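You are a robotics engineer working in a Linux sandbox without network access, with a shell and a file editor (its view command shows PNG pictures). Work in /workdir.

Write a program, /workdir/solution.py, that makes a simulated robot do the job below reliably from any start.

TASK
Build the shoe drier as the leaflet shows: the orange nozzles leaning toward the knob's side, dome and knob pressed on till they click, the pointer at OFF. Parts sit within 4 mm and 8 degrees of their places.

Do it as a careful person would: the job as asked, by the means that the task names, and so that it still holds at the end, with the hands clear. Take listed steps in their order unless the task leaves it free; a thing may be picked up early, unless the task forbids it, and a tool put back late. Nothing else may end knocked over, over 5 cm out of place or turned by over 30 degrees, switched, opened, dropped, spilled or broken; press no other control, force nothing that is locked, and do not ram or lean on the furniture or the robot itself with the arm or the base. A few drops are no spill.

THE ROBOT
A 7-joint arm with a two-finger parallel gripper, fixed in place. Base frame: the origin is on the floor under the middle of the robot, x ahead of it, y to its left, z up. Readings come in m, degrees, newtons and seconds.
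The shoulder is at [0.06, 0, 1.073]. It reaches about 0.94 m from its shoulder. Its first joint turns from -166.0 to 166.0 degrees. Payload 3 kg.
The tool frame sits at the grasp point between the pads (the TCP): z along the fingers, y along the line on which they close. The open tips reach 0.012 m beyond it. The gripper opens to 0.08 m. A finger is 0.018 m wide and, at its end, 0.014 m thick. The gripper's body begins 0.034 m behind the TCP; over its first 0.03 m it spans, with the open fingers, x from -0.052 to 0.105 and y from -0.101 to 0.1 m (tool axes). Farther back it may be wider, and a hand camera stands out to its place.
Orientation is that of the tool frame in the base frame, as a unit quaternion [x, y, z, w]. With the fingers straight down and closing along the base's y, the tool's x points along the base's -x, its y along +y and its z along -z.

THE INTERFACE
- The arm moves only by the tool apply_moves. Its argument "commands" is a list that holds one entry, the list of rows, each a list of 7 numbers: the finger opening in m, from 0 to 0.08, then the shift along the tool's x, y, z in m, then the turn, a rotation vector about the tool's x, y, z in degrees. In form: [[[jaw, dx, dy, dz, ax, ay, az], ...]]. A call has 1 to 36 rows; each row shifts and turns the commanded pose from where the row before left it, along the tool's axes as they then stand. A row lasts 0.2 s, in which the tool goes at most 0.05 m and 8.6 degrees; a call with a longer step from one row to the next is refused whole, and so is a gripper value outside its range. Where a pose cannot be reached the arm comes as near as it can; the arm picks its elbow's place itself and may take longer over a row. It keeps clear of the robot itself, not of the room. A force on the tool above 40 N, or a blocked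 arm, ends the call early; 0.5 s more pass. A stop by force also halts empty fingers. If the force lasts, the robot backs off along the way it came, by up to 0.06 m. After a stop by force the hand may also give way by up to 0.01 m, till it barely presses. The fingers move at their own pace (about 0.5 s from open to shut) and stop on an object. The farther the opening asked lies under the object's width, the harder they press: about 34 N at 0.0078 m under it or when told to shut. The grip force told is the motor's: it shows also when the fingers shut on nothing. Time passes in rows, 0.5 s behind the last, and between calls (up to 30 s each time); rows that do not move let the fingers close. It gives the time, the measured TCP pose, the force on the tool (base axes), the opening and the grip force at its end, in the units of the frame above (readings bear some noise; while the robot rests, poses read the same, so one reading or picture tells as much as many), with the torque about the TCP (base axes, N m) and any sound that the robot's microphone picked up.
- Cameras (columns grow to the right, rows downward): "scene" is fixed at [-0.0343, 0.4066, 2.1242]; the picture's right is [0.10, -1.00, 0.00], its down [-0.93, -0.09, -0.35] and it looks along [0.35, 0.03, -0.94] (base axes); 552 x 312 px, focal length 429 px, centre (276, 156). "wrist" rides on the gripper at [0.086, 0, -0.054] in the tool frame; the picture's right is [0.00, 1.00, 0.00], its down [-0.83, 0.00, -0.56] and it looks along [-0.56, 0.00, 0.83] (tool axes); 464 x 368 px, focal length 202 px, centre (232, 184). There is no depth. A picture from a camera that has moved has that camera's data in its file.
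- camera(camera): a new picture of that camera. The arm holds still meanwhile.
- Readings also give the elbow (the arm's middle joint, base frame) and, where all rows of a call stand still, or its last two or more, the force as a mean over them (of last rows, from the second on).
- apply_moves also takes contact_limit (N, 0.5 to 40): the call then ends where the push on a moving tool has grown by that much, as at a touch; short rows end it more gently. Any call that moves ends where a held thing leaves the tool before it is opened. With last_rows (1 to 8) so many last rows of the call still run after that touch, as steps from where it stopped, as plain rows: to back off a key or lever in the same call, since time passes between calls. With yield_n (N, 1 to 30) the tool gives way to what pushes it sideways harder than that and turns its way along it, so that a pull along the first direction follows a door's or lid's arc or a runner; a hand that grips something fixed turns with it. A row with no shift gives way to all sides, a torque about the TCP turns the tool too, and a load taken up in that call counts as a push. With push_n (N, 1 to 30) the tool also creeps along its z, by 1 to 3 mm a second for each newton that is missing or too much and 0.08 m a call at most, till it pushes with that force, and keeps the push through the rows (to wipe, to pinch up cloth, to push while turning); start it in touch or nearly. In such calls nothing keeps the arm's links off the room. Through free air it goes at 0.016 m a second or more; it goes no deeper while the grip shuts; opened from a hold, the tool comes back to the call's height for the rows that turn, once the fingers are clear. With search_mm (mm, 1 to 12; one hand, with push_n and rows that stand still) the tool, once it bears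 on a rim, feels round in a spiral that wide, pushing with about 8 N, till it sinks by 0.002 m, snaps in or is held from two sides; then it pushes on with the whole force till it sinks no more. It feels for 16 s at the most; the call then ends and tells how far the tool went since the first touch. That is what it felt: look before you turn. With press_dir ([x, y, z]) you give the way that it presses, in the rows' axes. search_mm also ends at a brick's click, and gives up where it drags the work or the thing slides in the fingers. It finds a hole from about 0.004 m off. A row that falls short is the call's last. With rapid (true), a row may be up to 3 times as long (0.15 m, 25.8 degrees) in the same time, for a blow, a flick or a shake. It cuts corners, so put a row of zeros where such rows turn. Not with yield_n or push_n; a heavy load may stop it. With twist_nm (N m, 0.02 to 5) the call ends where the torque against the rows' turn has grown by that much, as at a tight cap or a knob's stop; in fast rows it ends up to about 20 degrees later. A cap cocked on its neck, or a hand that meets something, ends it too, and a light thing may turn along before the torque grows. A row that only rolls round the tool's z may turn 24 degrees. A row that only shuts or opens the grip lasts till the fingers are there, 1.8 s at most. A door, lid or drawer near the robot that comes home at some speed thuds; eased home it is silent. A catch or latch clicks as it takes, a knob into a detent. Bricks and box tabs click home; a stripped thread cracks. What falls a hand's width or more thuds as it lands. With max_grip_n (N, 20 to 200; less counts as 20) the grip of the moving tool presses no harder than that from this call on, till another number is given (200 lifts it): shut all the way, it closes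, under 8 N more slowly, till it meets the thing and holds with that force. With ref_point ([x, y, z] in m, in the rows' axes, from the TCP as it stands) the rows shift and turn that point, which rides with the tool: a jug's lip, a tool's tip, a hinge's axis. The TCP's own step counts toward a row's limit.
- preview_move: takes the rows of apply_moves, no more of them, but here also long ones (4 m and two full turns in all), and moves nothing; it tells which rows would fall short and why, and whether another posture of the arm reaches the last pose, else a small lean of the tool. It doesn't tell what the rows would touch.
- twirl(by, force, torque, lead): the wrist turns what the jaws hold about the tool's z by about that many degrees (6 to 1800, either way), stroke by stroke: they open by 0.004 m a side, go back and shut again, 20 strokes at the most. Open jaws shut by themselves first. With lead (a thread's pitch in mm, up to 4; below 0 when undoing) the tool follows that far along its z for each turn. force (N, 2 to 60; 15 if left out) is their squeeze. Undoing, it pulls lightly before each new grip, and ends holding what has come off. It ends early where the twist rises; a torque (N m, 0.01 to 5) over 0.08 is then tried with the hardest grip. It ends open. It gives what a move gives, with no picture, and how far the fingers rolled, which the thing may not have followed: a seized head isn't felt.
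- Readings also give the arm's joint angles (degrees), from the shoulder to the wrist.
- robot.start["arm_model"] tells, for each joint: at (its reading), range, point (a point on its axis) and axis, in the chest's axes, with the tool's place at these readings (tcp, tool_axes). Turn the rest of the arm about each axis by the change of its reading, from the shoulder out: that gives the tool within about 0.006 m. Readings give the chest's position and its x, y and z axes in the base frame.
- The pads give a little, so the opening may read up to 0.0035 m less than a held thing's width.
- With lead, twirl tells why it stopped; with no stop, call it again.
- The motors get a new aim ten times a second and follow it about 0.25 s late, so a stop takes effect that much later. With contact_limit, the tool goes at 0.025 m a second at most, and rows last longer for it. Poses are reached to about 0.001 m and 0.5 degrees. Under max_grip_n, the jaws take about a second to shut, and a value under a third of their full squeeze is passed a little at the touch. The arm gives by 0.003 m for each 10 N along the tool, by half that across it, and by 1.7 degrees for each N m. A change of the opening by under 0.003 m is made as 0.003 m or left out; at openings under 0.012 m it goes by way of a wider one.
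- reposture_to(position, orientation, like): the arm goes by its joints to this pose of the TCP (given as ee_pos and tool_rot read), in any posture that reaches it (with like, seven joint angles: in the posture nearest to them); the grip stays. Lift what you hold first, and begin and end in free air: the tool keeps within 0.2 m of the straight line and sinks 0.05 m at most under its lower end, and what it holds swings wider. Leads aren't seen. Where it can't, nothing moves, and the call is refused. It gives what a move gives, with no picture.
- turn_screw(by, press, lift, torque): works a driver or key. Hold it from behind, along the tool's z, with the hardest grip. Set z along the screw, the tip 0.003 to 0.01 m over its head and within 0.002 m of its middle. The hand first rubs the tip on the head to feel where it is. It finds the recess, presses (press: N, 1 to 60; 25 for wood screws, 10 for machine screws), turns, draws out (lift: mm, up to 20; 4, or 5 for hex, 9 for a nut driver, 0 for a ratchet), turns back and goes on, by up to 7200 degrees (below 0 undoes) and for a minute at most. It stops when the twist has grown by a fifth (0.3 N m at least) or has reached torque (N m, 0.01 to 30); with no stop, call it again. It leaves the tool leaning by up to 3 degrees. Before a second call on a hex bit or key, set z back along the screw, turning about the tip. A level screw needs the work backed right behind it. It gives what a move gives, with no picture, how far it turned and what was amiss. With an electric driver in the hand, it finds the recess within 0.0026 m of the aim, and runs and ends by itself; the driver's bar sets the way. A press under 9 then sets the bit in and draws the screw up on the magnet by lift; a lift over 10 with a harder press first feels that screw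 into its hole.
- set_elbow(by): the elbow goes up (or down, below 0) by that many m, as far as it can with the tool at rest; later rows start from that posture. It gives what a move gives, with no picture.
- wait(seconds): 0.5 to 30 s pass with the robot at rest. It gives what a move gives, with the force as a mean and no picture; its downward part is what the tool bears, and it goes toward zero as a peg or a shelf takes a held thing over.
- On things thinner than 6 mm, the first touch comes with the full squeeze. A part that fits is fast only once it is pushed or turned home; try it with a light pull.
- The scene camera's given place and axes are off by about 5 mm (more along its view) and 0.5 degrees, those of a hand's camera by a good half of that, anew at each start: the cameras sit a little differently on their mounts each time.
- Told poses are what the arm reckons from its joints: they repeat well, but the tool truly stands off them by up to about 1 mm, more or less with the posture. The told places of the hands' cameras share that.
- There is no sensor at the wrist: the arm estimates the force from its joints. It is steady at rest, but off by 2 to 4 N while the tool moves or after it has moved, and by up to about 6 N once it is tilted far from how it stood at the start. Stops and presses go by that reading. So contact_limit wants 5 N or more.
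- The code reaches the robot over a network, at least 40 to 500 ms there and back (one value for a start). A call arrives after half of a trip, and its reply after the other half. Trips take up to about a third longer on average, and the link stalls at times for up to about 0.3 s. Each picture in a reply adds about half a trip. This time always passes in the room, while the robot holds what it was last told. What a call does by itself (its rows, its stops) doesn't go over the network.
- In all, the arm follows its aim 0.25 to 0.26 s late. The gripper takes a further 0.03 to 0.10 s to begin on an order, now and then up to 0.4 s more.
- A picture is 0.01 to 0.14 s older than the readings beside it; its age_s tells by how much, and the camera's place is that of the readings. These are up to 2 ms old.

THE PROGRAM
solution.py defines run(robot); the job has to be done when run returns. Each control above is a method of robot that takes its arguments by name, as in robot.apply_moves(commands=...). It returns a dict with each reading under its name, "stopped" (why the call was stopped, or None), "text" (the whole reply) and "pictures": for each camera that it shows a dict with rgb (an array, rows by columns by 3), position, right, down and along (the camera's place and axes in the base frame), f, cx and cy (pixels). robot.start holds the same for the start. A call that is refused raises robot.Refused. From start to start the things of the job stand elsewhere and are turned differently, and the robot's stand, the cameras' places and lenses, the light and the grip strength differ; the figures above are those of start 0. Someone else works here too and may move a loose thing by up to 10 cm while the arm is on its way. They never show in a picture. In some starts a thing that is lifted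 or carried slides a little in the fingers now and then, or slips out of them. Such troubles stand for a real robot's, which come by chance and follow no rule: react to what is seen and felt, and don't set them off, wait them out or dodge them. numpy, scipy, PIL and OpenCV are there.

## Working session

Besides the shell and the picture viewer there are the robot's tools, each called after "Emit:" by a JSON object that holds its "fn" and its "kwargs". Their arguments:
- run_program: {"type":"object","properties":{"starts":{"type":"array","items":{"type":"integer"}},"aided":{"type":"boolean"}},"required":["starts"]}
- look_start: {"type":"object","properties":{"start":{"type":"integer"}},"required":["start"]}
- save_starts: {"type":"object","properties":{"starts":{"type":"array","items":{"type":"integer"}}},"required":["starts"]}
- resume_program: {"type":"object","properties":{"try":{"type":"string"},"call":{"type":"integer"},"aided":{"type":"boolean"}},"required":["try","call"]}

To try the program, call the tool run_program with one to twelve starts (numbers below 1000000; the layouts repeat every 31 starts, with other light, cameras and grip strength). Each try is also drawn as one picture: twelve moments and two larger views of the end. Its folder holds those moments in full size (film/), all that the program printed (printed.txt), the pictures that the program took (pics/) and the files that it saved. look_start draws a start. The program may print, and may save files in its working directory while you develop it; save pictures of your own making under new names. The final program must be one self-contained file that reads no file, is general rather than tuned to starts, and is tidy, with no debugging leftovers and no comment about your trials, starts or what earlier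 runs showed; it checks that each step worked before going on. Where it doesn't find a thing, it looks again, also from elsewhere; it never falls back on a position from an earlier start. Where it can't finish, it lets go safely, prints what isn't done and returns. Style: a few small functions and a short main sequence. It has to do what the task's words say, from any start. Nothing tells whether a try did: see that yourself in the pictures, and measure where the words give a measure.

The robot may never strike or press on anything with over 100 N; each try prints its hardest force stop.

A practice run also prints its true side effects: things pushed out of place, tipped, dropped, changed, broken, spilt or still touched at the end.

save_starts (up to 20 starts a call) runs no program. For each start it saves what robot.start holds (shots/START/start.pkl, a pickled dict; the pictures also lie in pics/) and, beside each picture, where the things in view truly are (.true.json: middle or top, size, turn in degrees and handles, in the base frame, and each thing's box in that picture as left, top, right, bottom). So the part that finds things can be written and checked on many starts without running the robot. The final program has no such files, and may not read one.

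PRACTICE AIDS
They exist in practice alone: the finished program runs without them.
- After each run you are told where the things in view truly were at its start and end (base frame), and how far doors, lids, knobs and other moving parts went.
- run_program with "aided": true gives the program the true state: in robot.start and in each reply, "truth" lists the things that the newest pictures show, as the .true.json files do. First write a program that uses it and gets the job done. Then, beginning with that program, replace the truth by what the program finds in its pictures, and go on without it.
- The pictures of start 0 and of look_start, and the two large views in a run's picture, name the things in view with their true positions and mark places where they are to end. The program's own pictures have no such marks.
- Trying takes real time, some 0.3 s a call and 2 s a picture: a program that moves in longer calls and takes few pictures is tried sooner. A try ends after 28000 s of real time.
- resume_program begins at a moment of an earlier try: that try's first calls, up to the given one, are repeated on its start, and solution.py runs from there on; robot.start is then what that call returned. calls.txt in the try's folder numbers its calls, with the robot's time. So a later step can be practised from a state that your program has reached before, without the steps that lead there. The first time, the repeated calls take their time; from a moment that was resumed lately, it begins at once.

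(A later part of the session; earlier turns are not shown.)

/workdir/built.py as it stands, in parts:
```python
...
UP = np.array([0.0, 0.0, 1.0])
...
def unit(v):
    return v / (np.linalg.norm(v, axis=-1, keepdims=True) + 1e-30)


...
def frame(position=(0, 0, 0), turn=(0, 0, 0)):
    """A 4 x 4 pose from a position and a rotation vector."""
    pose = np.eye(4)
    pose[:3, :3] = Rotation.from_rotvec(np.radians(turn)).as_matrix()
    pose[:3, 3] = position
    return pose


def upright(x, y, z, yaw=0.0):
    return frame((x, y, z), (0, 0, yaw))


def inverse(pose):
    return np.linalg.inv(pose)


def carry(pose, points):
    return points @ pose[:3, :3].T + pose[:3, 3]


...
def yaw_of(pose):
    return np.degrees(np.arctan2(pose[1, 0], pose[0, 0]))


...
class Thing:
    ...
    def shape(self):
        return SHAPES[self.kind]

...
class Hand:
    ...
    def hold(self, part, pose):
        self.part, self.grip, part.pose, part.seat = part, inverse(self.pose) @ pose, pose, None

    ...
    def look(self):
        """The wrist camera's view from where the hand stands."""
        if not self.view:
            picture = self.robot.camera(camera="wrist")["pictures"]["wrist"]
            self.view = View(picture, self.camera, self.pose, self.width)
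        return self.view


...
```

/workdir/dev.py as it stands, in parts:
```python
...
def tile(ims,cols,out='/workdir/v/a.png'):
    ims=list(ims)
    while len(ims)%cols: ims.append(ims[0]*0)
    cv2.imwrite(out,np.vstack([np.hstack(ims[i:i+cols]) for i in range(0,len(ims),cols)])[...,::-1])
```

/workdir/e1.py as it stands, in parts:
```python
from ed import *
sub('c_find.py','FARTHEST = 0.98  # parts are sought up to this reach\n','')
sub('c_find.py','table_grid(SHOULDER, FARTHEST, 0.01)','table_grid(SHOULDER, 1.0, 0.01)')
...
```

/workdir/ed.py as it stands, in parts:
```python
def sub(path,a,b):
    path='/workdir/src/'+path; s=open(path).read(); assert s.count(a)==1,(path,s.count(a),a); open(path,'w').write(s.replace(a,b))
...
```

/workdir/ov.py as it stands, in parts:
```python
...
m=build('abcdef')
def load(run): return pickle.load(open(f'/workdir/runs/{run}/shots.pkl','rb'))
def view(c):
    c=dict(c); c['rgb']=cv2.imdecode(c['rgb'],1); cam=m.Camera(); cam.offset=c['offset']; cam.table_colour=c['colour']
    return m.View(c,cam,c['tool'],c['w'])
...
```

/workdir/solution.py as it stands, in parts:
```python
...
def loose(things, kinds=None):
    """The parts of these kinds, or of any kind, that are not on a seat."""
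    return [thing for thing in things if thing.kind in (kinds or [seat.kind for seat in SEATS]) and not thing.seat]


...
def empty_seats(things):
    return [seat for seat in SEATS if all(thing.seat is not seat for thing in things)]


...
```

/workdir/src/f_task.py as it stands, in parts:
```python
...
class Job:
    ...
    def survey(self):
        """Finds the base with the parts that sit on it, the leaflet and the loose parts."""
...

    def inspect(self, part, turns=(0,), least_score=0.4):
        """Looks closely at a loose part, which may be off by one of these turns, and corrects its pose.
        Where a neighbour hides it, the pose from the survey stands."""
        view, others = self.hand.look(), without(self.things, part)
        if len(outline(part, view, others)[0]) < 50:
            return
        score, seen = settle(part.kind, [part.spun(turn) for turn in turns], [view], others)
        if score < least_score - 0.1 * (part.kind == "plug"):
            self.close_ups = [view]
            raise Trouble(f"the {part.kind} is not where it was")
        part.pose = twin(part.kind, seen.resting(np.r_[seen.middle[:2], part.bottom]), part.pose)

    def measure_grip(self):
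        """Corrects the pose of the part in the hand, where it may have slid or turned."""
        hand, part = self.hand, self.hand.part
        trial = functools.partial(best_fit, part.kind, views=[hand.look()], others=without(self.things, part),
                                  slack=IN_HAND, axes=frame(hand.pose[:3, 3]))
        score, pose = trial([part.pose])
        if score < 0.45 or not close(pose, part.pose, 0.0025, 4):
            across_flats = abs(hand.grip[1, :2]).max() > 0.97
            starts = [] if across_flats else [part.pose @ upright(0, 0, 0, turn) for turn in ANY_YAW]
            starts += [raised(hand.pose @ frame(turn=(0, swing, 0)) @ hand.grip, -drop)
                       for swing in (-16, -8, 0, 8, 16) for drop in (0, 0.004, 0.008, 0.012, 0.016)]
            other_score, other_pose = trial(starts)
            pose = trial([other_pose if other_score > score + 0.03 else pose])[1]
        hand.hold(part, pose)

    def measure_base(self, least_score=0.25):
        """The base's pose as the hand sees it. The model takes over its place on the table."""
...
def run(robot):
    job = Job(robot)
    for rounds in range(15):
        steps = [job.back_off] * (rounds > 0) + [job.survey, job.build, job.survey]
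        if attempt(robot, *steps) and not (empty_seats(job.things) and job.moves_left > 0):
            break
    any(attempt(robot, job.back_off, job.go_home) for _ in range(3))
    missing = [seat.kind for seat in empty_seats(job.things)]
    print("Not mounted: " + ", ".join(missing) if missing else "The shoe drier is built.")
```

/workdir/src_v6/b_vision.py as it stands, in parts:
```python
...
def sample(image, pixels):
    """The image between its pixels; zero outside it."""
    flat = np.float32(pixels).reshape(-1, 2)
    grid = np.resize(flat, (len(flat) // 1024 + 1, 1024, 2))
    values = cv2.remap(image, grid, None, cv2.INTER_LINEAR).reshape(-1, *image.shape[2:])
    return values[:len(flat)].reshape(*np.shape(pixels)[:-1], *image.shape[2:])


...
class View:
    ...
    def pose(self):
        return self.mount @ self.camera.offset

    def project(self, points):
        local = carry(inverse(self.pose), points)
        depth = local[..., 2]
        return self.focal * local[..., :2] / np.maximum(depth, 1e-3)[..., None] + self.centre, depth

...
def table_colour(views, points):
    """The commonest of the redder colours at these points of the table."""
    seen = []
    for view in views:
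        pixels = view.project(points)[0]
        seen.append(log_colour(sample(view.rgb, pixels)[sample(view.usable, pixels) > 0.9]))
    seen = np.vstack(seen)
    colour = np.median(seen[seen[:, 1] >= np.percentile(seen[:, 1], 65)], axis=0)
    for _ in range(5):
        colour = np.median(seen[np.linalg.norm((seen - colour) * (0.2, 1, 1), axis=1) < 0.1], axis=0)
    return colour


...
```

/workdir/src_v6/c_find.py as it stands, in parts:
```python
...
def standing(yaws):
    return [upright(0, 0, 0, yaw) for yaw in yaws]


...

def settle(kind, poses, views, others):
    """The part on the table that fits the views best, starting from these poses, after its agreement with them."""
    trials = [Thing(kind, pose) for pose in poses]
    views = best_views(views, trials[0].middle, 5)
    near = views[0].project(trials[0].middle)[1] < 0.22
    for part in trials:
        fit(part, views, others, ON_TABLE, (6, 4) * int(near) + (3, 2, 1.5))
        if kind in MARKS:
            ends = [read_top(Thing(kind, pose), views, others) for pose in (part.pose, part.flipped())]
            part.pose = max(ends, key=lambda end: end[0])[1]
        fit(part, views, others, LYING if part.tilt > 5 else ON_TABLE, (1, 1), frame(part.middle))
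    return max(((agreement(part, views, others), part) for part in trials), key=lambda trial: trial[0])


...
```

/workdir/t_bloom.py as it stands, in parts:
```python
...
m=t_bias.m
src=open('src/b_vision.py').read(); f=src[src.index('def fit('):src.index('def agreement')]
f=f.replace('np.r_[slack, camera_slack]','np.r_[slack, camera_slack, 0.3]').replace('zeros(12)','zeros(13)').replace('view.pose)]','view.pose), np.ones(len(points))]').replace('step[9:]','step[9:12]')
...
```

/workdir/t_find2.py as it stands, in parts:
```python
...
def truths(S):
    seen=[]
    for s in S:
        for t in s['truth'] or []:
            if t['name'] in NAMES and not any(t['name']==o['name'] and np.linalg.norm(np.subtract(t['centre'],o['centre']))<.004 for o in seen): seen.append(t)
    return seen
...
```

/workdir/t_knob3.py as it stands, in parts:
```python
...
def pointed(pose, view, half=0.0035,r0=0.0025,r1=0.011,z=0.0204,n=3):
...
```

```bash
cd /workdir && export OMP_NUM_THREADS=1 OPENBLAS_NUM_THREADS=1 && python - <<'E'
from ed import sub
sub('b_vision.py','''    """The commonest of the redder colours at these points of the table."""''','''    """The colour of the wood at these points of the table, midway between sun and shade. It is among the redder."""''')
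sub('b_vision.py','''        colour = np.median(seen[np.linalg.norm((seen - colour) * (0.2, 1, 1), axis=1) < 0.1], axis=0)
''','''        wood = seen[np.linalg.norm((seen - colour) * (0.1, 1, 1), axis=1) < 0.12]
        colour = np.percentile(wood, [15, 85], axis=0).mean(axis=0)
''')
sub('c_find.py','''def settle(kind, poses''','''def pointed(knob, view):
    """The pose of a knob in the hand, turned to the way in which the white bar runs if its top is in sight."""
    def light(pose):
        return sample(view.rgb, view.project(carry(pose, strip))[0]).mean(axis=-1) + 8

    across, along = np.linspace(-0.0035, 0.0035, 41), np.linspace(0.002, 0.0115, 18)
    strip = np.array([[(x, y, knob.shape.height) for x in across] for y in along])
    if unit(view.pose[:3, 3] - carry(knob.pose, knob.shape.height * UP)) @ knob.pose[:3, 2] < 0.25:
        return knob.pose
    ridge = np.cos(np.linspace(-np.pi, np.pi, len(across)))
    bar = max(knob.pose @ standing(range(0, 360, 10)), key=lambda pose: np.median(np.log(light(pose)) @ ridge))
    for _ in range(3):
        dark, bright = np.percentile(light(bar), [20, 85], axis=1, keepdims=True)
        white = np.clip((light(bar) - dark) / (bright - dark + 1e-6) - 0.3, 1e-6, 0.4)
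        slope, shift = np.polyfit(along, white @ across / white.sum(axis=1), 1)
        bar = bar @ upright(shift, 0, 0, -np.degrees(slope))
    return knob.pose @ upright(0, 0, 0, yaw_of(inverse(knob.pose) @ bar))


def settle(kind, poses''')
sub('c_find.py','ridge = np.cos(np.linspace(-np.pi, np.pi, len(across)))','ridge = np.cos(np.linspace(-np.pi, np.pi, len(across) + 1)[1:])')
sub('f_task.py','''        hand.hold(part, pose)

    def measure_base''','''        hand.hold(part, pointed(Thing("knob", pose), hand.look()) if part.kind == "knob" else pose)

    def measure_base''')
E
cat > t_knob4.py <<'E'
from ov import *
w=lambda a:(a+180)%360-180
F=[f for f in pickle.load(open('knobfit.pkl','rb')) if f[4]>.45]
V=[view(f[2]) for f in F]; rng=np.random.default_rng(0)
for noise in (0,0,.0004,.0008):
    R=[m.pointed(m.Thing('knob',m.frame(rng.normal(0,noise,3))@f[5]@m.upright(0,0,0,rng.uniform(0,360))),v) for f,v in zip(F,V)]
    e=np.array([w(m.yaw_of(r)-f[3]['yaw']) for r,f in zip(R,F)])
    print(noise,len(e),e.mean().round(2),e.std().round(2),abs(e).max().round(1),[(f[0],f[1],float(round(x,1))) for f,x in zip(F,e) if abs(x)>2.8][:9])
print(np.sort([m.unit(v.pose[:3,3]-m.carry(f[5],.02*m.UP))@f[5][:3,2] for f,v in zip(F,V)])[:8].round(2))
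E
python t_knob4.py
```

```text
0 138 -0.12 0.84 4.2 [('030_start98', 23, -4.2)]
0 138 -0.12 0.84 4.3 [('030_start98', 23, -4.3)]
0.0004 138 -0.13 0.9 4.5 [('030_start98', 22, -3.2), ('030_start98', 23, -4.5)]
0.0008 138 -0.06 3.18 17.8 [('025_start100', 33, 4.9), ('025_start102', 23, -4.1), ('025_start103', 42, -3.1), ('025_start103', 44, -14.7), ('025_start93', 21, -8.8), ('025_start93', 23, -3.2), ('025_start94', 44, 17.8), ('025_start97', 22, 15.5), ('025_start97', 23, 5.6)]
[0.29 0.29 0.3  0.36 0.39 0.39 0.41 0.42]
```

```bash
cd /workdir && export OMP_NUM_THREADS=1 OPENBLAS_NUM_THREADS=1 && awk 'length>120{print FILENAME": "FNR": "length}' src/[a-f]_*.py; timeout 3000 python t_find3.py 040 025 030 031 > find3.out 2>&1; grep -c . find3.out; grep -v -E " t[0-9]+ $" find3.out
```

```text
Still running in the background as job /tmp/bash_jobs.1000/6d1e7cb8a933 (pid 13399).
```

```bash
cd /workdir; cat /tmp/bash_jobs.1000/6d1e7cb8a933/rc /tmp/bash_jobs.1000/6d1e7cb8a933/stdout 2>&1; pgrep -af t_find3 | head -3; head -1 find3.out; grep -c . find3.out; grep -v -E " t[0-9]+ $" find3.out
```

```text
0
116
115
031_start116:26 t26 REFUTED ['plug']
115
116
115
031_start116:26 t26 REFUTED ['plug']
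```

```bash
cd /workdir && export OMP_NUM_THREADS=1 OPENBLAS_NUM_THREADS=1 && python - <<'E'
from t_find2 import *
S=load('031_start116')[26:35]
print([(t['name'],t['centre'],t['tilt']) for t in truths(S) if t['name'] in('cedar plug','vent dome','drier base')])
print([(k,s) for k,p,s,h in S[0]['things'] if s is not None])
E
grep -n -E "!!|= sits|= insert" runs/031_start116/log.txt | head -8 | cut -c1-160; awk 'length>120{print FILENAME": "FNR": "length}' src/[a-f]_*.py; grep -n "pointed" src/*.py; grep -n -A12 "^def table_colour" src/b_vision.py
```

```text
[('drier base', [0.631, 0.49, 0.779], 0), ('cedar plug', [0.435, 0.826, 0.755], 0), ('vent dome', [0.334, 0.376, 0.758], 0)]
[('plug', 0)]
42:  !! inspect the plug is not where it was
43:  !! approach the plug is not where it was
133:  = insert True clicked False d[-3.2, 0.3, 2.6] r[3.5, -6.3, -0.3]
140:  = sits False d[-3.2, 0.4, 2.6] r[3.6, -6.4, -0.3]
143:  !! mount the plug is not rightly between the fingers
184:  !! next_move no plug was found that can be taken
226:  !! next_move no plug was found that can be taken
267:  !! next_move no plug was found that can be taken
src/c_find.py:164:def pointed(knob, view):
src/f_task.py:92:        hand.hold(part, pointed(Thing("knob", pose), hand.look()) if part.kind == "knob" else pose)
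94:def table_colour(views, points):
95-    """The colour of the wood at these points of the table, midway between sun and shade. It is among the redder."""
96-    seen = []
97-    for view in views:
98-        pixels = view.project(points)[0]
99-        seen.append(log_colour(sample(view.rgb, pixels)[sample(view.usable, pixels) > 0.9]))
100-    seen = np.vstack(seen)
101-    colour = np.median(seen[seen[:, 1] >= np.percentile(seen[:, 1], 65)], axis=0)
102-    for _ in range(5):
103-        wood = seen[np.linalg.norm((seen - colour) * (0.1, 1, 1), axis=1) < 0.12]
104-        colour = np.percentile(wood, [15, 85], axis=0).mean(axis=0)
105-    return colour
106-
```

```bash
cd /workdir && python - <<'E'
from ed import sub
sub('f_task.py','''    def inspect(self, part, turns''','''    def take_stock(self):
        """Surveys the table, and once more from elsewhere if a part is missing."""
        self.survey()
        if len(loose(self.things)) < len(empty_seats(self.things)):
            self.survey()

    def inspect(self, part, turns''')
sub('f_task.py','[job.survey, job.build, job.survey]','[job.take_stock, job.build, job.survey]')
E
python mk.py final && grep -n -i -E "truth|open\(|pickle|debug|trial run|start [0-9]" solution.py; python -m pyflakes solution.py 2>&1 | head; md5sum solution.py; cp solution.py v/final_a.py
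cat > chk.py <<'E'
"""chk.py : pastes of 'truly, at the end' lines -> deviations from the seats"""
import re,sys,numpy as np
SE={'drip collar':[(-60,34,806),(60,34,806)],'long air duct':[(-60,34,875),(60,34,875)],'shoe nozzle':[(-60,22,964),(60,22,964)],
'short air duct':[(-120,-55,845),(120,-55,845)],'glove nozzle':[(-120,-55,912),(120,-55,912)],'vent dome':[(-45,-52,814)],'timer knob':[(45,-52,807)],'cedar plug':[(-45,-52,811)]}
SY={'shoe nozzle':360,'timer knob':360,'vent dome':1e-9,'cedar plug':1e-9}
def check(line):
    T=[(n.strip(),np.array(eval(p))*1000,float(y)) for n,p,y in re.findall(r'([a-z ]+) middle (\[[^\]]*\]), turned (-?[\d.]+)',line)]
    _,b,by=[t for t in T if t[0]=='drier base'][0]; c,s=np.cos(np.radians(by)),np.sin(np.radians(by)); D=[];A=[]
    for n,p,y in T:
        if n not in SE: continue
        D.append((min(np.linalg.norm(p-(b[0]+c*x-s*v,b[1]+s*x+c*v,z)) for x,v,z in SE[n]),n)); k=SY.get(n,180); A.append((abs((y-by+k/2)%k-k/2),n))
    return f'{len(D)} listed, worst {max(D)[0]:.1f} mm ({max(D)[1]}), {max(A)[0]:.0f} deg ({max(A)[1]}), knob {[a for a,n in A if n=="timer knob"]}'
if __name__=='__main__':
    for l in sys.stdin:
        if 'middle' in l: print(l.split(':')[0][:12],check(l))
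E
ls runs/040_start126; tail -5 runs/040_start126/printed.txt | cut -c1-300
```

```text
1675 lines
python3.13: No module named pyflakes
afbb589673b5003f6d491866b2d8eaf9  solution.py
calls.txt
film
film.png
log.txt
pics
printed.txt
shots.pkl
solution.py
Trouble: the plug is not where it was
Trouble: the collar slipped out of the fingers
The shoe drier is built.
```

Emit:
{"fn": "run_program", "kwargs": {"starts": [132,133,134,135,136,137,138,139,140,141,142,143], "aided": false}}

```text
start 132: the program ran to its end; ended at 1431 s after 599 calls; force stops 0; side effects: none; picture: runs/041_start132/film.png
truly, at the start (base frame, m): drier base middle [0.477, 0.448, 0.779], turned -34.0 degrees; cedar plug middle [0.35, 0.293, 0.755], turned -168.0 degrees; drip collar middle [0.212, 0.512, 0.751], turned -44.0 degrees; long air duct middle [0.367, 0.806, 0.82], turned 101.0 degrees; shoe nozzle middle [0.571, 0.231, 0.771], turned -63.0 degrees; short air duct middle [0.721, 0.384, 0.79], turned -71.0 degrees; glove nozzle middle [0.432, 0.176, 0.775], turned 119.0 degrees; drip collar middle [0.182, 0.718, 0.751], turned -71.0 degrees; long air duct middle [0.368, 0.621, 0.82], turned 137.0 degrees; shoe nozzle middle [0.68, 0.193, 0.771], turned -41.0 degrees; short air duct middle [0.719, 0.3, 0.79], turned -48.0 degrees; glove nozzle middle [0.497, 0.182, 0.775], turned 141.0 degrees; vent dome middle [0.096, 0.556, 0.758], turned -38.0 degrees; timer knob middle [0.435, 0.249, 0.75], turned -37.0 degrees; shoe drier leaflet middle [0.722, 0.618, 0.873], turned -36.0 degrees
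truly, at the end (base frame, m): drier base middle [0.477, 0.447, 0.779], turned -34.0 degrees; drip collar middle [0.212, 0.512, 0.751], turned -44.0 degrees; long air duct middle [0.367, 0.806, 0.82], turned 101.0 degrees; shoe nozzle middle [0.571, 0.231, 0.771], turned -63.0 degrees; short air duct middle [0.721, 0.384, 0.79], turned -71.0 degrees; glove nozzle middle [0.432, 0.176, 0.775], turned 119.0 degrees; drip collar middle [0.182, 0.718, 0.751], turned -71.0 degrees; long air duct middle [0.368, 0.621, 0.82], turned 137.0 degrees; shoe nozzle middle [0.68, 0.193, 0.771], turned -41.0 degrees; short air duct middle [0.719, 0.3, 0.79], turned -48.0 degrees; glove nozzle middle [0.497, 0.182, 0.775], turned 141.0 degrees; vent dome middle [0.411, 0.429, 0.814], turned 85.0 degrees; timer knob middle [0.435, 0.249, 0.75], turned -37.0 degrees; shoe drier leaflet middle [0.722, 0.618, 0.873], turned -36.0 degrees
Trouble: the knob has moved
Trouble: the knob has moved
Trouble: the knob has moved
Trouble: the knob has moved
Trouble: the knob has moved
Trouble: the knob has moved
Trouble: the knob has moved
Trouble: the knob has moved
Trouble: the knob has moved
Trouble: the knob has moved
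Trouble: the knob has moved
Trouble: the knob has moved
Trouble: the knob has moved
Trouble: the knob has moved
Trouble: the knob has moved
Not mounted: knob, collar, collar, long duct, long duct, shoe nozzle, shoe nozzle, short duct, short duct, glove nozzle, glove nozzle

start 133: the program ran to its end; ended at 611 s after 347 calls; force stops 0; side effects: none; picture: runs/041_start133/film.png
truly, at the start (base frame, m): drier base middle [0.428, 0.436, 0.779], turned -37.0 degrees; cedar plug middle [0.284, 0.36, 0.755], turned 28.0 degrees; drip collar middle [0.425, 0.711, 0.751], turned -14.0 degrees; long air duct middle [0.272, 0.726, 0.82], turned 118.0 degrees; shoe nozzle middle [0.572, 0.282, 0.771], turned -68.0 degrees; short air duct middle [0.662, 0.349, 0.79], turned -19.0 degrees; glove nozzle middle [0.527, 0.162, 0.775], turned 36.0 degrees; drip collar middle [0.022, 0.653, 0.751], turned -69.0 degrees; long air duct middle [0.195, 0.618, 0.82], turned 70.0 degrees; shoe nozzle middle [0.814, 0.276, 0.771], turned 134.0 degrees; short air duct middle [0.679, 0.278, 0.79], turned -8.0 degrees; glove nozzle middle [0.645, 0.14, 0.775], turned -153.0 degrees; vent dome middle [0.134, 0.55, 0.758], turned 101.0 degrees; timer knob middle [0.389, 0.237, 0.75], turned -26.0 degrees
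truly, at the end (base frame, m): drier base middle [0.428, 0.435, 0.779], turned -37.0 degrees; drip collar middle [0.496, 0.427, 0.806], turned 143.0 degrees; long air duct middle [0.496, 0.426, 0.875], turned -37.0 degrees; shoe nozzle middle [0.393, 0.489, 0.964], turned -37.0 degrees; short air duct middle [0.49, 0.319, 0.845], turned 143.0 degrees; glove nozzle middle [0.49, 0.319, 0.912], turned -38.0 degrees; drip collar middle [0.401, 0.499, 0.806], turned 143.0 degrees; long air duct middle [0.4, 0.498, 0.875], turned -37.0 degrees; shoe nozzle middle [0.488, 0.417, 0.964], turned -39.0 degrees; short air duct middle [0.299, 0.464, 0.845], turned -37.0 degrees; glove nozzle middle [0.299, 0.465, 0.912], turned 143.0 degrees; vent dome middle [0.36, 0.421, 0.814], turned 49.0 degrees; timer knob middle [0.432, 0.367, 0.807], turned -38.0 degrees
The shoe drier is built.

start 134: the program ran to its end; ended at 898 s after 471 calls; force stops 0; side effects: none; picture: runs/041_start134/film.png
truly, at the start (base frame, m): drier base middle [0.502, 0.481, 0.779], turned 116.0 degrees; cedar plug middle [0.269, 0.345, 0.755], turned 70.0 degrees; drip collar middle [0.096, 0.6, 0.751], turned -134.0 degrees; long air duct middle [0.412, 0.711, 0.82], turned -149.0 degrees; shoe nozzle middle [0.616, 0.271, 0.771], turned 14.0 degrees; short air duct middle [0.733, 0.389, 0.79], turned -41.0 degrees; glove nozzle middle [0.578, 0.215, 0.775], turned -37.0 degrees; drip collar middle [0.299, 0.629, 0.751], turned -115.0 degrees; long air duct middle [0.165, 0.692, 0.82], turned 88.0 degrees; shoe nozzle middle [0.699, 0.102, 0.771], turned -175.0 degrees; short air duct middle [0.737, 0.192, 0.79], turned -57.0 degrees; glove nozzle middle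 [0.617, 0.146, 0.775], turned -27.0 degrees; vent dome middle [0.226, 0.526, 0.758], turned 60.0 degrees; timer knob middle [0.402, 0.285, 0.75], turned 11.0 degrees
truly, at the end (base frame, m): drier base middle [0.502, 0.48, 0.779], turned 116.0 degrees; drip collar middle [0.445, 0.519, 0.806], turned -64.0 degrees; long air duct middle [0.445, 0.519, 0.875], turned -64.0 degrees; shoe nozzle middle [0.507, 0.416, 0.964], turned 116.0 degrees; short air duct middle [0.604, 0.396, 0.845], turned -64.0 degrees; glove nozzle middle [0.498, 0.612, 0.912], turned -64.0 degrees; drip collar middle [0.497, 0.411, 0.806], turned 117.0 degrees; long air duct middle [0.497, 0.411, 0.875], turned 116.0 degrees; shoe nozzle middle [0.456, 0.524, 0.964], turned 116.0 degrees; short air duct middle [0.498, 0.612, 0.845], turned -64.0 degrees; glove nozzle middle [0.604, 0.396, 0.912], turned -63.0 degrees; vent dome middle [0.568, 0.462, 0.814], turned -29.0 degrees; timer knob middle [0.529, 0.543, 0.807], turned 116.0 degrees
Trouble: the collar slipped out of the fingers
Trouble: the long duct slipped out of the fingers
Trouble: the glove nozzle slipped out of the fingers
The shoe drier is built.

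start 135: the program ran to its end; ended at 722 s after 416 calls; force stops 0; side effects: none; picture: runs/041_start135/film.png
truly, at the start (base frame, m): drier base middle [0.534, 0.385, 0.779], turned -44.0 degrees; cedar plug middle [0.361, 0.553, 0.755], turned 103.0 degrees; drip collar middle [0.253, 0.626, 0.751], turned -47.0 degrees; long air duct middle [0.535, 0.712, 0.82], turned -130.0 degrees; shoe nozzle middle [0.674, 0.243, 0.771], turned -62.0 degrees; short air duct middle [0.711, 0.17, 0.79], turned -74.0 degrees; glove nozzle middle [0.638, 0.124, 0.775], turned 128.0 degrees; drip collar middle [0.385, 0.725, 0.751], turned 155.0 degrees; long air duct middle [0.223, 0.482, 0.82], turned 102.0 degrees; shoe nozzle middle [0.81, 0.077, 0.771], turned 88.0 degrees; short air duct middle [0.764, 0.232, 0.79], turned -19.0 degrees; glove nozzle middle [0.691, 0.048, 0.775], turned -86.0 degrees; vent dome middle [0.353, 0.276, 0.758], turned -173.0 degrees; timer knob middle [0.454, 0.19, 0.75], turned 15.0 degrees
truly, at the end (base frame, m): drier base middle [0.534, 0.384, 0.779], turned -44.0 degrees; drip collar middle [0.515, 0.451, 0.806], turned -44.0 degrees; long air duct middle [0.601, 0.367, 0.875], turned 136.0 degrees; shoe nozzle middle [0.506, 0.441, 0.964], turned -44.0 degrees; short air duct middle [0.582, 0.261, 0.845], turned 136.0 degrees; glove nozzle middle [0.409, 0.428, 0.912], turned -45.0 degrees; drip collar middle [0.601, 0.367, 0.806], turned -45.0 degrees; long air duct middle [0.515, 0.45, 0.875], turned -44.0 degrees; shoe nozzle middle [0.592, 0.358, 0.964], turned -45.0 degrees; short air duct middle [0.409, 0.428, 0.845], turned -45.0 degrees; glove nozzle middle [0.582, 0.261, 0.912], turned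 136.0 degrees; vent dome middle [0.465, 0.378, 0.814], turned -68.0 degrees; timer knob middle [0.53, 0.315, 0.807], turned -44.0 degrees
Trouble: the shoe nozzle is not where it was
The shoe drier is built.

start 136: the program ran to its end; ended at 1099 s after 548 calls; force stops 0; side effects: none; picture: runs/041_start136/film.png
truly, at the start (base frame, m): drier base middle [0.496, 0.525, 0.779], turned -44.0 degrees; cedar plug middle [0.359, 0.44, 0.755], turned 148.0 degrees; drip collar middle [0.579, 0.708, 0.751], turned 22.0 degrees; long air duct middle [0.316, 0.622, 0.82], turned 141.0 degrees; shoe nozzle middle [0.699, 0.363, 0.771], turned 60.0 degrees; short air duct middle [0.71, 0.479, 0.79], turned -80.0 degrees; glove nozzle middle [0.677, 0.261, 0.775], turned -139.0 degrees; drip collar middle [0.207, 0.773, 0.751], turned -80.0 degrees; long air duct middle [0.336, 0.688, 0.82], turned -170.0 degrees; shoe nozzle middle [0.743, 0.16, 0.771], turned -100.0 degrees; short air duct middle [0.772, 0.28, 0.79], turned -49.0 degrees; glove nozzle middle [0.653, 0.126, 0.775], turned 180.0 degrees; vent dome middle [0.184, 0.622, 0.758], turned 52.0 degrees; timer knob middle [0.468, 0.327, 0.75], turned -150.0 degrees
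truly, at the end (base frame, m): drier base middle [0.496, 0.525, 0.779], turned -44.0 degrees; drip collar middle [0.563, 0.508, 0.806], turned 136.0 degrees; long air duct middle [0.562, 0.508, 0.875], turned -46.0 degrees; shoe nozzle middle [0.469, 0.584, 0.964], turned -45.0 degrees; short air duct middle [0.543, 0.402, 0.845], turned -45.0 degrees; glove nozzle middle [0.543, 0.402, 0.912], turned 135.0 degrees; drip collar middle [0.477, 0.592, 0.806], turned 135.0 degrees; long air duct middle [0.477, 0.592, 0.875], turned 135.0 degrees; shoe nozzle middle [0.554, 0.5, 0.964], turned -47.0 degrees; glove nozzle middle [0.372, 0.57, 0.912], turned 136.0 degrees; vent dome middle [0.427, 0.52, 0.814], turned 153.0 degrees; timer knob middle [0.491, 0.457, 0.807], turned -43.0 degrees
Trouble: the shoe nozzle slipped out of the fingers
Trouble: the shoe nozzle is not where it was
The shoe drier is built.

start 137: the program ran to its end; ended at 832 s after 419 calls; force stops 0; side effects: none; picture: runs/041_start137/film.png
truly, at the start (base frame, m): drier base middle [0.553, 0.526, 0.779], turned 33.0 degrees; cedar plug middle [0.381, 0.374, 0.755], turned -99.0 degrees; drip collar middle [0.417, 0.718, 0.751], turned -46.0 degrees; long air duct middle [0.344, 0.428, 0.82], turned -168.0 degrees; shoe nozzle middle [0.676, 0.328, 0.771], turned 161.0 degrees; short air duct middle [0.698, 0.41, 0.79], turned -43.0 degrees; glove nozzle middle [0.58, 0.226, 0.775], turned -55.0 degrees; drip collar middle [0.178, 0.68, 0.751], turned 36.0 degrees; long air duct middle [0.344, 0.801, 0.82], turned -47.0 degrees; shoe nozzle middle [0.748, 0.228, 0.771], turned 73.0 degrees; short air duct middle [0.744, 0.384, 0.79], turned -47.0 degrees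; glove nozzle middle [0.522, 0.193, 0.775], turned -167.0 degrees; vent dome middle [0.215, 0.553, 0.758], turned 109.0 degrees; timer knob middle [0.463, 0.313, 0.75], turned 49.0 degrees
truly, at the end (base frame, m): drier base middle [0.553, 0.526, 0.779], turned 33.0 degrees; drip collar middle [0.585, 0.587, 0.806], turned -147.0 degrees; long air duct middle [0.485, 0.522, 0.875], turned -146.0 degrees; shoe nozzle middle [0.592, 0.577, 0.964], turned 32.0 degrees; glove nozzle middle [0.684, 0.545, 0.912], turned 31.0 degrees; drip collar middle [0.484, 0.523, 0.806], turned 33.0 degrees; long air duct middle [0.585, 0.587, 0.875], turned 33.0 degrees; shoe nozzle middle [0.491, 0.512, 0.964], turned 34.0 degrees; glove nozzle middle [0.483, 0.415, 0.912], turned -147.0 degrees; vent dome middle [0.544, 0.458, 0.814], turned -66.0 degrees; timer knob middle [0.619, 0.507, 0.807], turned 33.0 degrees
Trouble: the shoe nozzle is not where it was
The shoe drier is built.

start 138: the program ran to its end; ended at 720 s after 399 calls; force stops 0; side effects: none; picture: runs/041_start138/film.png
truly, at the start (base frame, m): drier base middle [0.447, 0.503, 0.779], turned -44.0 degrees; cedar plug middle [0.345, 0.413, 0.755], turned -102.0 degrees; drip collar middle [0.212, 0.665, 0.751], turned -167.0 degrees; long air duct middle [0.577, 0.558, 0.82], turned 34.0 degrees; shoe nozzle middle [0.633, 0.318, 0.771], turned -160.0 degrees; short air duct middle [0.692, 0.347, 0.79], turned -46.0 degrees; glove nozzle middle [0.547, 0.304, 0.775], turned 169.0 degrees; drip collar middle [0.382, 0.772, 0.751], turned 119.0 degrees; long air duct middle [0.252, 0.826, 0.82], turned -139.0 degrees; shoe nozzle middle [0.686, 0.205, 0.771], turned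 -159.0 degrees; short air duct middle [0.759, 0.384, 0.79], turned -6.0 degrees; glove nozzle middle [0.615, 0.061, 0.775], turned 142.0 degrees; vent dome middle [0.257, 0.493, 0.758], turned -48.0 degrees; timer knob middle [0.507, 0.258, 0.75], turned 40.0 degrees
truly, at the end (base frame, m): drier base middle [0.457, 0.474, 0.779], turned -45.0 degrees; drip collar middle [0.438, 0.541, 0.806], turned 136.0 degrees; long air duct middle [0.438, 0.54, 0.875], turned -44.0 degrees; shoe nozzle middle [0.516, 0.447, 0.964], turned -44.0 degrees; glove nozzle middle [0.504, 0.351, 0.912], turned 136.0 degrees; drip collar middle [0.524, 0.456, 0.806], turned -45.0 degrees; long air duct middle [0.524, 0.456, 0.875], turned -44.0 degrees; shoe nozzle middle [0.43, 0.532, 0.964], turned -44.0 degrees; short air duct middle [0.504, 0.35, 0.845], turned 136.0 degrees; glove nozzle middle [0.333, 0.519, 0.912], turned -45.0 degrees; vent dome middle [0.388, 0.468, 0.814], turned 32.0 degrees; timer knob middle [0.453, 0.405, 0.807], turned -44.0 degrees
Trouble: the base is not where it was
The shoe drier is built.

start 139: the program ran to its end; ended at 635 s after 370 calls; force stops 0; side effects: none; picture: runs/041_start139/film.png
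truly, at the start (base frame, m): drier base middle [0.234, 0.574, 0.779], turned -3.0 degrees; cedar plug middle [0.133, 0.436, 0.755], turned 101.0 degrees; drip collar middle [-0.175, 0.676, 0.751], turned 10.0 degrees; long air duct middle [-0.022, 0.773, 0.82], turned 3.0 degrees; shoe nozzle middle [0.468, 0.588, 0.771], turned 62.0 degrees; short air duct middle [0.494, 0.677, 0.79], turned -30.0 degrees; glove nozzle middle [0.46, 0.481, 0.775], turned -3.0 degrees; drip collar middle [-0.004, 0.549, 0.751], turned -3.0 degrees; long air duct middle [0.258, 0.729, 0.82], turned -173.0 degrees; shoe nozzle middle [0.599, 0.567, 0.771], turned 139.0 degrees; short air duct middle [0.554, 0.665, 0.79], turned -8.0 degrees; glove nozzle middle [0.527, 0.476, 0.775], turned 105.0 degrees; vent dome middle [0.047, 0.42, 0.758], turned -102.0 degrees; timer knob middle [0.313, 0.395, 0.75], turned 67.0 degrees
truly, at the end (base frame, m): drier base middle [0.234, 0.574, 0.779], turned -3.0 degrees; drip collar middle [0.176, 0.611, 0.806], turned -3.0 degrees; long air duct middle [0.176, 0.611, 0.875], turned -3.0 degrees; shoe nozzle middle [0.295, 0.594, 0.964], turned -4.0 degrees; glove nozzle middle [0.111, 0.525, 0.912], turned 177.0 degrees; drip collar middle [0.296, 0.606, 0.806], turned -2.0 degrees; long air duct middle [0.296, 0.606, 0.875], turned 177.0 degrees; shoe nozzle middle [0.175, 0.6, 0.964], turned -3.0 degrees; glove nozzle middle [0.351, 0.514, 0.912], turned -4.0 degrees; vent dome middle [0.187, 0.524, 0.814], turned 46.0 degrees; timer knob middle [0.277, 0.52, 0.807], turned -3.0 degrees
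The shoe drier is built.

start 140: the program ran to its end; ended at 615 s after 346 calls; force stops 0; side effects: none; picture: runs/041_start140/film.png
truly, at the start (base frame, m): drier base middle [0.32, 0.506, 0.779], turned 132.0 degrees; cedar plug middle [0.105, 0.387, 0.755], turned -43.0 degrees; drip collar middle [0.094, 0.648, 0.751], turned -51.0 degrees; long air duct middle [0.329, 0.733, 0.82], turned 47.0 degrees; shoe nozzle middle [0.291, 0.293, 0.771], turned -143.0 degrees; short air duct middle [0.519, 0.437, 0.79], turned -48.0 degrees; glove nozzle middle [0.408, 0.224, 0.775], turned 64.0 degrees; drip collar middle [-0.043, 0.801, 0.751], turned -72.0 degrees; long air duct middle [0.221, 0.829, 0.82], turned -100.0 degrees; shoe nozzle middle [0.507, 0.195, 0.771], turned -97.0 degrees; short air duct middle [0.417, 0.306, 0.79], turned -12.0 degrees; glove nozzle middle [0.428, 0.108, 0.775], turned 56.0 degrees; vent dome middle [0.002, 0.492, 0.758], turned 110.0 degrees; timer knob middle [0.202, 0.351, 0.75], turned -100.0 degrees; shoe drier leaflet middle [0.624, 0.604, 0.873], turned -33.0 degrees
truly, at the end (base frame, m): drier base middle [0.319, 0.505, 0.779], turned 132.0 degrees; drip collar middle [0.334, 0.438, 0.806], turned 132.0 degrees; long air duct middle [0.334, 0.438, 0.875], turned 131.0 degrees; shoe nozzle middle [0.263, 0.536, 0.964], turned 132.0 degrees; short air duct middle [0.281, 0.632, 0.845], turned 131.0 degrees; glove nozzle middle [0.281, 0.631, 0.912], turned 131.0 degrees; drip collar middle [0.254, 0.528, 0.806], turned -48.0 degrees; long air duct middle [0.254, 0.528, 0.875], turned 132.0 degrees; shoe nozzle middle [0.343, 0.446, 0.964], turned 131.0 degrees; short air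 duct middle [0.44, 0.452, 0.845], turned -49.0 degrees; glove nozzle middle [0.441, 0.452, 0.912], turned 132.0 degrees; vent dome middle [0.388, 0.506, 0.814], turned 28.0 degrees; timer knob middle [0.329, 0.574, 0.807], turned 132.0 degrees; shoe drier leaflet middle [0.624, 0.604, 0.873], turned -33.0 degrees
The shoe drier is built.

start 141: the program ran to its end; ended at 617 s after 342 calls; force stops 0; side effects: none; picture: runs/041_start141/film.png
truly, at the start (base frame, m): drier base middle [0.387, 0.516, 0.779], turned -48.0 degrees; cedar plug middle [0.23, 0.452, 0.755], turned 33.0 degrees; drip collar middle [0.216, 0.675, 0.751], turned -40.0 degrees; long air duct middle [0.227, 0.806, 0.82], turned -68.0 degrees; shoe nozzle middle [0.604, 0.266, 0.771], turned -143.0 degrees; short air duct middle [0.602, 0.425, 0.79], turned -43.0 degrees; glove nozzle middle [0.387, 0.157, 0.775], turned 45.0 degrees; drip collar middle [0.094, 0.773, 0.751], turned -7.0 degrees; long air duct middle [0.044, 0.619, 0.82], turned 76.0 degrees; shoe nozzle middle [0.684, 0.221, 0.771], turned 4.0 degrees; short air duct middle [0.54, 0.31, 0.79], turned -83.0 degrees; glove nozzle middle [0.546, 0.103, 0.775], turned -149.0 degrees; vent dome middle [0.099, 0.527, 0.758], turned 28.0 degrees; timer knob middle [0.305, 0.254, 0.75], turned 74.0 degrees
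truly, at the end (base frame, m): drier base middle [0.387, 0.516, 0.779], turned -48.0 degrees; drip collar middle [0.453, 0.494, 0.806], turned 132.0 degrees; long air duct middle [0.452, 0.494, 0.875], turned 132.0 degrees; shoe nozzle middle [0.443, 0.486, 0.964], turned -47.0 degrees; short air duct middle [0.266, 0.568, 0.845], turned 133.0 degrees; glove nozzle middle [0.427, 0.39, 0.912], turned -49.0 degrees; drip collar middle [0.372, 0.584, 0.806], turned -48.0 degrees; long air duct middle [0.372, 0.583, 0.875], turned -49.0 degrees; shoe nozzle middle [0.363, 0.575, 0.964], turned -48.0 degrees; short air duct middle [0.427, 0.39, 0.845], turned 132.0 degrees; glove nozzle middle [0.266, 0.568, 0.912], turned -47.0 degrees; vent dome middle [0.318, 0.514, 0.814], turned -36.0 degrees; timer knob middle [0.378, 0.447, 0.807], turned -49.0 degrees
The shoe drier is built.

start 142: the program ran to its end; ended at 913 s after 481 calls; force stops 0; side effects: none; picture: runs/041_start142/film.png
truly, at the start (base frame, m): drier base middle [0.388, 0.493, 0.779], turned -45.0 degrees; cedar plug middle [0.318, 0.379, 0.755], turned -28.0 degrees; drip collar middle [0.181, 0.658, 0.751], turned -40.0 degrees; long air duct middle [0.263, 0.837, 0.82], turned 69.0 degrees; shoe nozzle middle [0.458, 0.276, 0.771], turned -135.0 degrees; short air duct middle [0.611, 0.571, 0.79], turned -26.0 degrees; glove nozzle middle [0.366, 0.278, 0.775], turned -81.0 degrees; drip collar middle [0.122, 0.809, 0.751], turned -136.0 degrees; long air duct middle [0.29, 0.77, 0.82], turned 27.0 degrees; shoe nozzle middle [0.571, 0.258, 0.771], turned 12.0 degrees; short air duct middle [0.657, 0.512, 0.79], turned -29.0 degrees; glove nozzle middle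 [0.616, 0.148, 0.775], turned 128.0 degrees; vent dome middle [0.184, 0.468, 0.758], turned 126.0 degrees; timer knob middle [0.227, 0.381, 0.75], turned -42.0 degrees
truly, at the end (base frame, m): drier base middle [0.388, 0.492, 0.779], turned -45.0 degrees; drip collar middle [0.37, 0.559, 0.806], turned 136.0 degrees; long air duct middle [0.455, 0.474, 0.875], turned -45.0 degrees; shoe nozzle middle [0.446, 0.465, 0.964], turned -45.0 degrees; short air duct middle [0.434, 0.368, 0.845], turned 134.0 degrees; glove nozzle middle [0.434, 0.368, 0.912], turned 133.0 degrees; drip collar middle [0.455, 0.474, 0.806], turned -43.0 degrees; long air duct middle [0.369, 0.558, 0.875], turned -45.0 degrees; shoe nozzle middle [0.361, 0.55, 0.964], turned -46.0 degrees; short air duct middle [0.264, 0.537, 0.845], turned -45.0 degrees; glove nozzle middle [0.264, 0.537, 0.912], turned 135.0 degrees; vent dome middle [0.319, 0.487, 0.814], turned 80.0 degrees; timer knob middle [0.383, 0.423, 0.807], turned -45.0 degrees
Trouble: the long duct slipped out of the fingers
The shoe drier is built.

start 143: the program ran to its end; ended at 738 s after 412 calls; force stops 0; side effects: none; picture: runs/041_start143/film.png
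truly, at the start (base frame, m): drier base middle [0.518, 0.493, 0.779], turned 136.0 degrees; cedar plug middle [0.202, 0.553, 0.755], turned -33.0 degrees; drip collar middle [0.318, 0.643, 0.751], turned -44.0 degrees; long air duct middle [0.39, 0.75, 0.82], turned -147.0 degrees; shoe nozzle middle [0.678, 0.312, 0.771], turned -35.0 degrees; short air duct middle [0.72, 0.28, 0.79], turned -39.0 degrees; glove nozzle middle [0.503, 0.251, 0.775], turned -16.0 degrees; drip collar middle [0.124, 0.668, 0.751], turned -50.0 degrees; long air duct middle [0.313, 0.754, 0.82], turned 141.0 degrees; shoe nozzle middle [0.742, 0.212, 0.771], turned -22.0 degrees; short air duct middle [0.817, 0.28, 0.79], turned -71.0 degrees; glove nozzle middle [0.557, 0.19, 0.775], turned -169.0 degrees; vent dome middle [0.357, 0.459, 0.758], turned 44.0 degrees; timer knob middle [0.394, 0.379, 0.75], turned 153.0 degrees
truly, at the end (base frame, m): drier base middle [0.518, 0.493, 0.779], turned 136.0 degrees; drip collar middle [0.452, 0.511, 0.806], turned -45.0 degrees; long air duct middle [0.452, 0.511, 0.875], turned 135.0 degrees; shoe nozzle middle [0.546, 0.435, 0.964], turned 136.0 degrees; short air duct middle [0.643, 0.448, 0.845], turned -43.0 degrees; glove nozzle middle [0.643, 0.448, 0.912], turned -43.0 degrees; drip collar middle [0.538, 0.427, 0.806], turned 136.0 degrees; long air duct middle [0.537, 0.426, 0.875], turned 136.0 degrees; shoe nozzle middle [0.46, 0.519, 0.964], turned 136.0 degrees; short air duct middle [0.471, 0.616, 0.845], turned 135.0 degrees; glove nozzle middle [0.471, 0.616, 0.912], turned -44.0 degrees; vent dome middle [0.587, 0.498, 0.814], turned 155.0 degrees; timer knob middle [0.523, 0.561, 0.807], turned 135.0 degrees
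Trouble: the collar is not where it was
The shoe drier is built.
```

```bash
cd /workdir && ls runs/041_start132/pics | sed -n 1,200p | tr '\n' ' ' | cut -c1-1500; echo; sed -n 68,92p runs/041_start132/calls.txt | cut -c1-220; cat runs/041_start132/pics/$(ls runs/041_start132/pics | grep json | sed -n 22p) | cut -c1-600
```

```text
000_scene.json 000_scene.png 000_wrist.json 000_wrist.png 001_scene.json 001_scene.png 007_wrist.json 007_wrist.png 011_wrist.json 011_wrist.png 015_wrist.json 015_wrist.png 019_wrist.json 019_wrist.png 023_wrist.json 023_wrist.png 026_wrist.json 026_wrist.png 030_wrist.json 030_wrist.png 034_wrist.json 034_wrist.png 038_wrist.json 038_wrist.png 044_wrist.json 044_wrist.png 047_wrist.json 047_wrist.png 057_wrist.json 057_wrist.png 059_wrist.json 059_wrist.png 062_wrist.json 062_wrist.png 068_wrist.json 068_wrist.png 075_wrist.json 075_wrist.png 078_wrist.json 078_wrist.png 087_wrist.json 087_wrist.png 089_wrist.json 089_wrist.png 095_wrist.json 095_wrist.png 101_wrist.json 101_wrist.png 105_wrist.json 105_wrist.png 112_wrist.json 112_wrist.png 116_wrist.json 116_wrist.png 119_wrist.json 119_wrist.png 123_wrist.json 123_wrist.png 126_wrist.json 126_wrist.png 129_wrist.json 129_wrist.png 133_wrist.json 133_wrist.png 136_wrist.json 136_wrist.png 140_wrist.json 140_wrist.png 144_wrist.json 144_wrist.png 147_wrist.json 147_wrist.png 154_wrist.json 154_wrist.png 157_wrist.json 157_wrist.png 161_wrist.json 161_wrist.png 164_wrist.json 164_wrist.png 167_wrist.json 167_wrist.png 171_wrist.json 171_wrist.png 174_wrist.json 174_wrist.png 177_wrist.json 177_wrist.png 181_wrist.json 181_wrist.png 185_wrist.json 185_wrist.png 188_wrist.json 188_wrist.png 195_wrist.json 195_wrist.png 198_wrist.json 198_wrist.png 201_wrist.json 201_wrist.png 207_wrist.json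 207_wrist.png 211_wrist.json 211_wr

68 148.2 s camera
69 151.3 s apply_moves
70 151.8 s camera
71 153.4 s apply_moves
72 155.9 s apply_moves
73 159.1 s apply_moves
74 160.8 s apply_moves
75 161.3 s camera
76 163.9 s apply_moves
77 166.0 s apply_moves
78 168.5 s reposture_to
79 172.2 s apply_moves
80 172.8 s camera
81 175.2 s apply_moves
82 177.8 s apply_moves
83 178.3 s camera
84 180.4 s apply_moves
85 182.5 s apply_moves
86 186.1 s apply_moves
87 189.7 s reposture_to
88 191.0 s apply_moves
89 191.5 s camera
90 194.3 s reposture_to
91 196.4 s apply_moves
92 196.9 s camera
{"position": [0.3393, 0.479, 0.8909], "right": [0.5621, 0.8271, 0.0018], "down": [0.6793, -0.4628, 0.5696], "along": [0.4719, -0.319, -0.8219], "f": 202.1, "cx": 232.0, "cy": 184.0, "age_s": 0.099}
```

View /workdir/runs/041_start138/film.png

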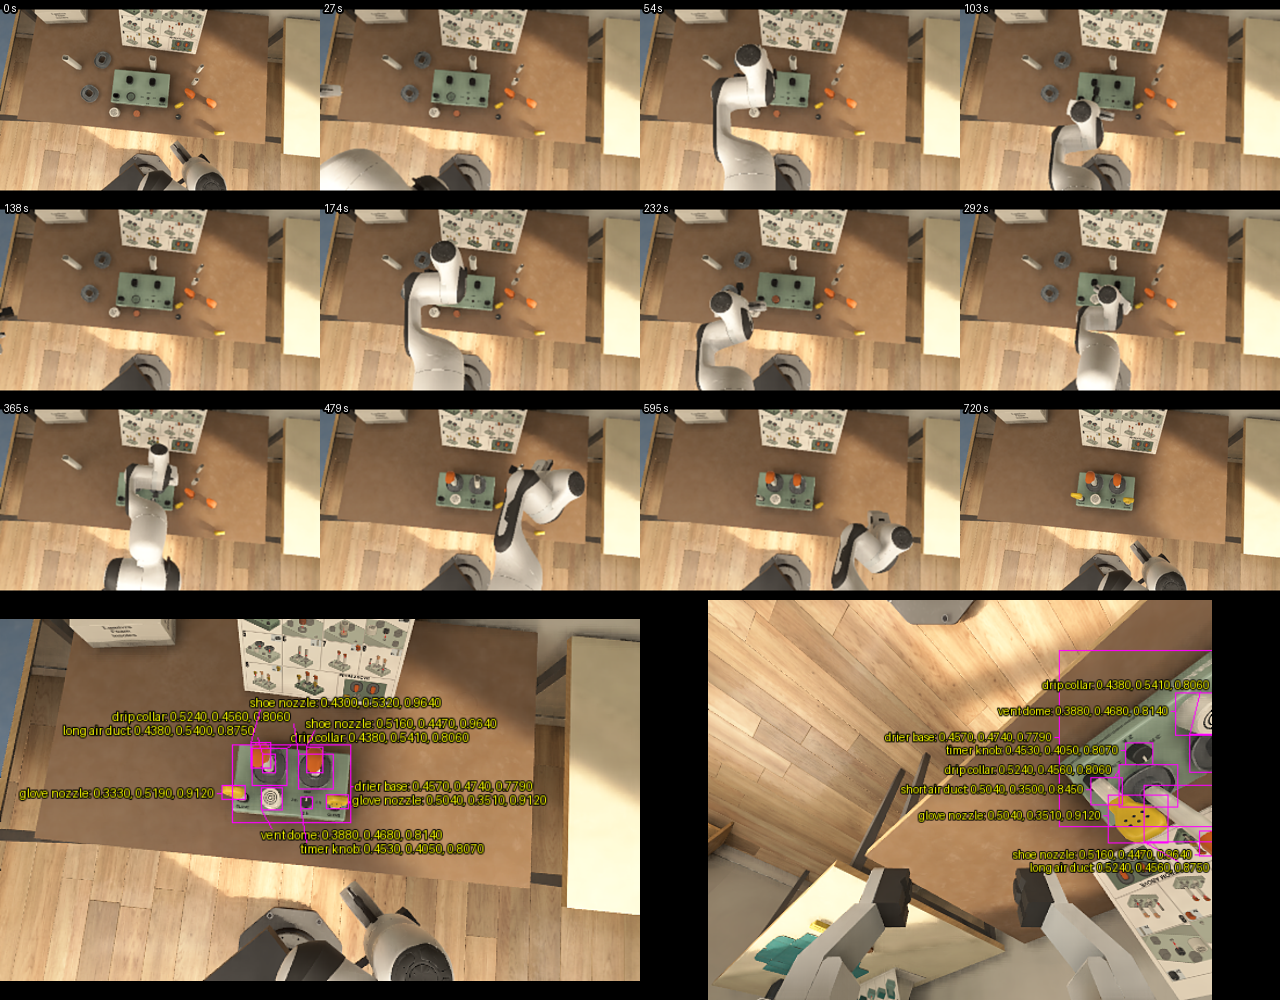

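```bash
cd /workdir && export OMP_NUM_THREADS=1 OPENBLAS_NUM_THREADS=1 && ls runs/041_start132/pics | grep png | tr '\n' ' ' | cut -c1-700; echo; grep camera runs/041_start132/calls.txt | sed -n 17,26p | tr '\n' ';'; python - <<'E'
import glob,json,cv2,numpy as np
from dev import tile
ims=[]
for f in sorted(glob.glob('/workdir/runs/041_start132/pics/*wrist.json')):
    c=json.load(open(f)); d=np.array([.435,.249,.75])-c['position']; z=d@c['along']
    if z<.16 and np.linalg.norm(d)<.17:
        u=int(c['cx']+c['f']*(d@c['right'])/z); v=int(c['cy']+c['f']*(d@c['down'])/z)
        im=np.pad(cv2.imread(f[:-4]+'png')[...,::-1],((60,60),(60,60),(0,0)))[v:v+120,u:u+120][::-1,::-1]
        im=cv2.resize(im,None,fx=3.5,fy=3.5,interpolation=cv2.INTER_CUBIC); cv2.putText(im,f[-14:-11],(5,18),0,.6,(255,0,0),2); ims.append(im)
print(len(ims)); tile(ims[:8],4)
E
```

```text
000_scene.png 000_wrist.png 001_scene.png 007_wrist.png 011_wrist.png 015_wrist.png 019_wrist.png 023_wrist.png 026_wrist.png 030_wrist.png 034_wrist.png 038_wrist.png 044_wrist.png 047_wrist.png 057_wrist.png 059_wrist.png 062_wrist.png 068_wrist.png 075_wrist.png 078_wrist.png 087_wrist.png 089_wrist.png 095_wrist.png 101_wrist.png 105_wrist.png 112_wrist.png 116_wrist.png 119_wrist.png 123_wrist.png 126_wrist.png 129_wrist.png 133_wrist.png 136_wrist.png 140_wrist.png 144_wrist.png 147_wrist.png 154_wrist.png 157_wrist.png 161_wrist.png 164_wrist.png 167_wrist.png 171_wrist.png 174_wrist.png 177_wrist.png 181_wrist.png 185_wrist.png 188_wrist.png 195_wrist.png 198_wrist.png 201_wrist.png 

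58 128.3 s camera;61 133.0 s camera;68 148.2 s camera;70 151.8 s camera;75 161.3 s camera;80 172.8 s camera;83 178.3 s camera;89 191.5 s camera;92 196.9 s camera;95 201.4 s camera;30
```

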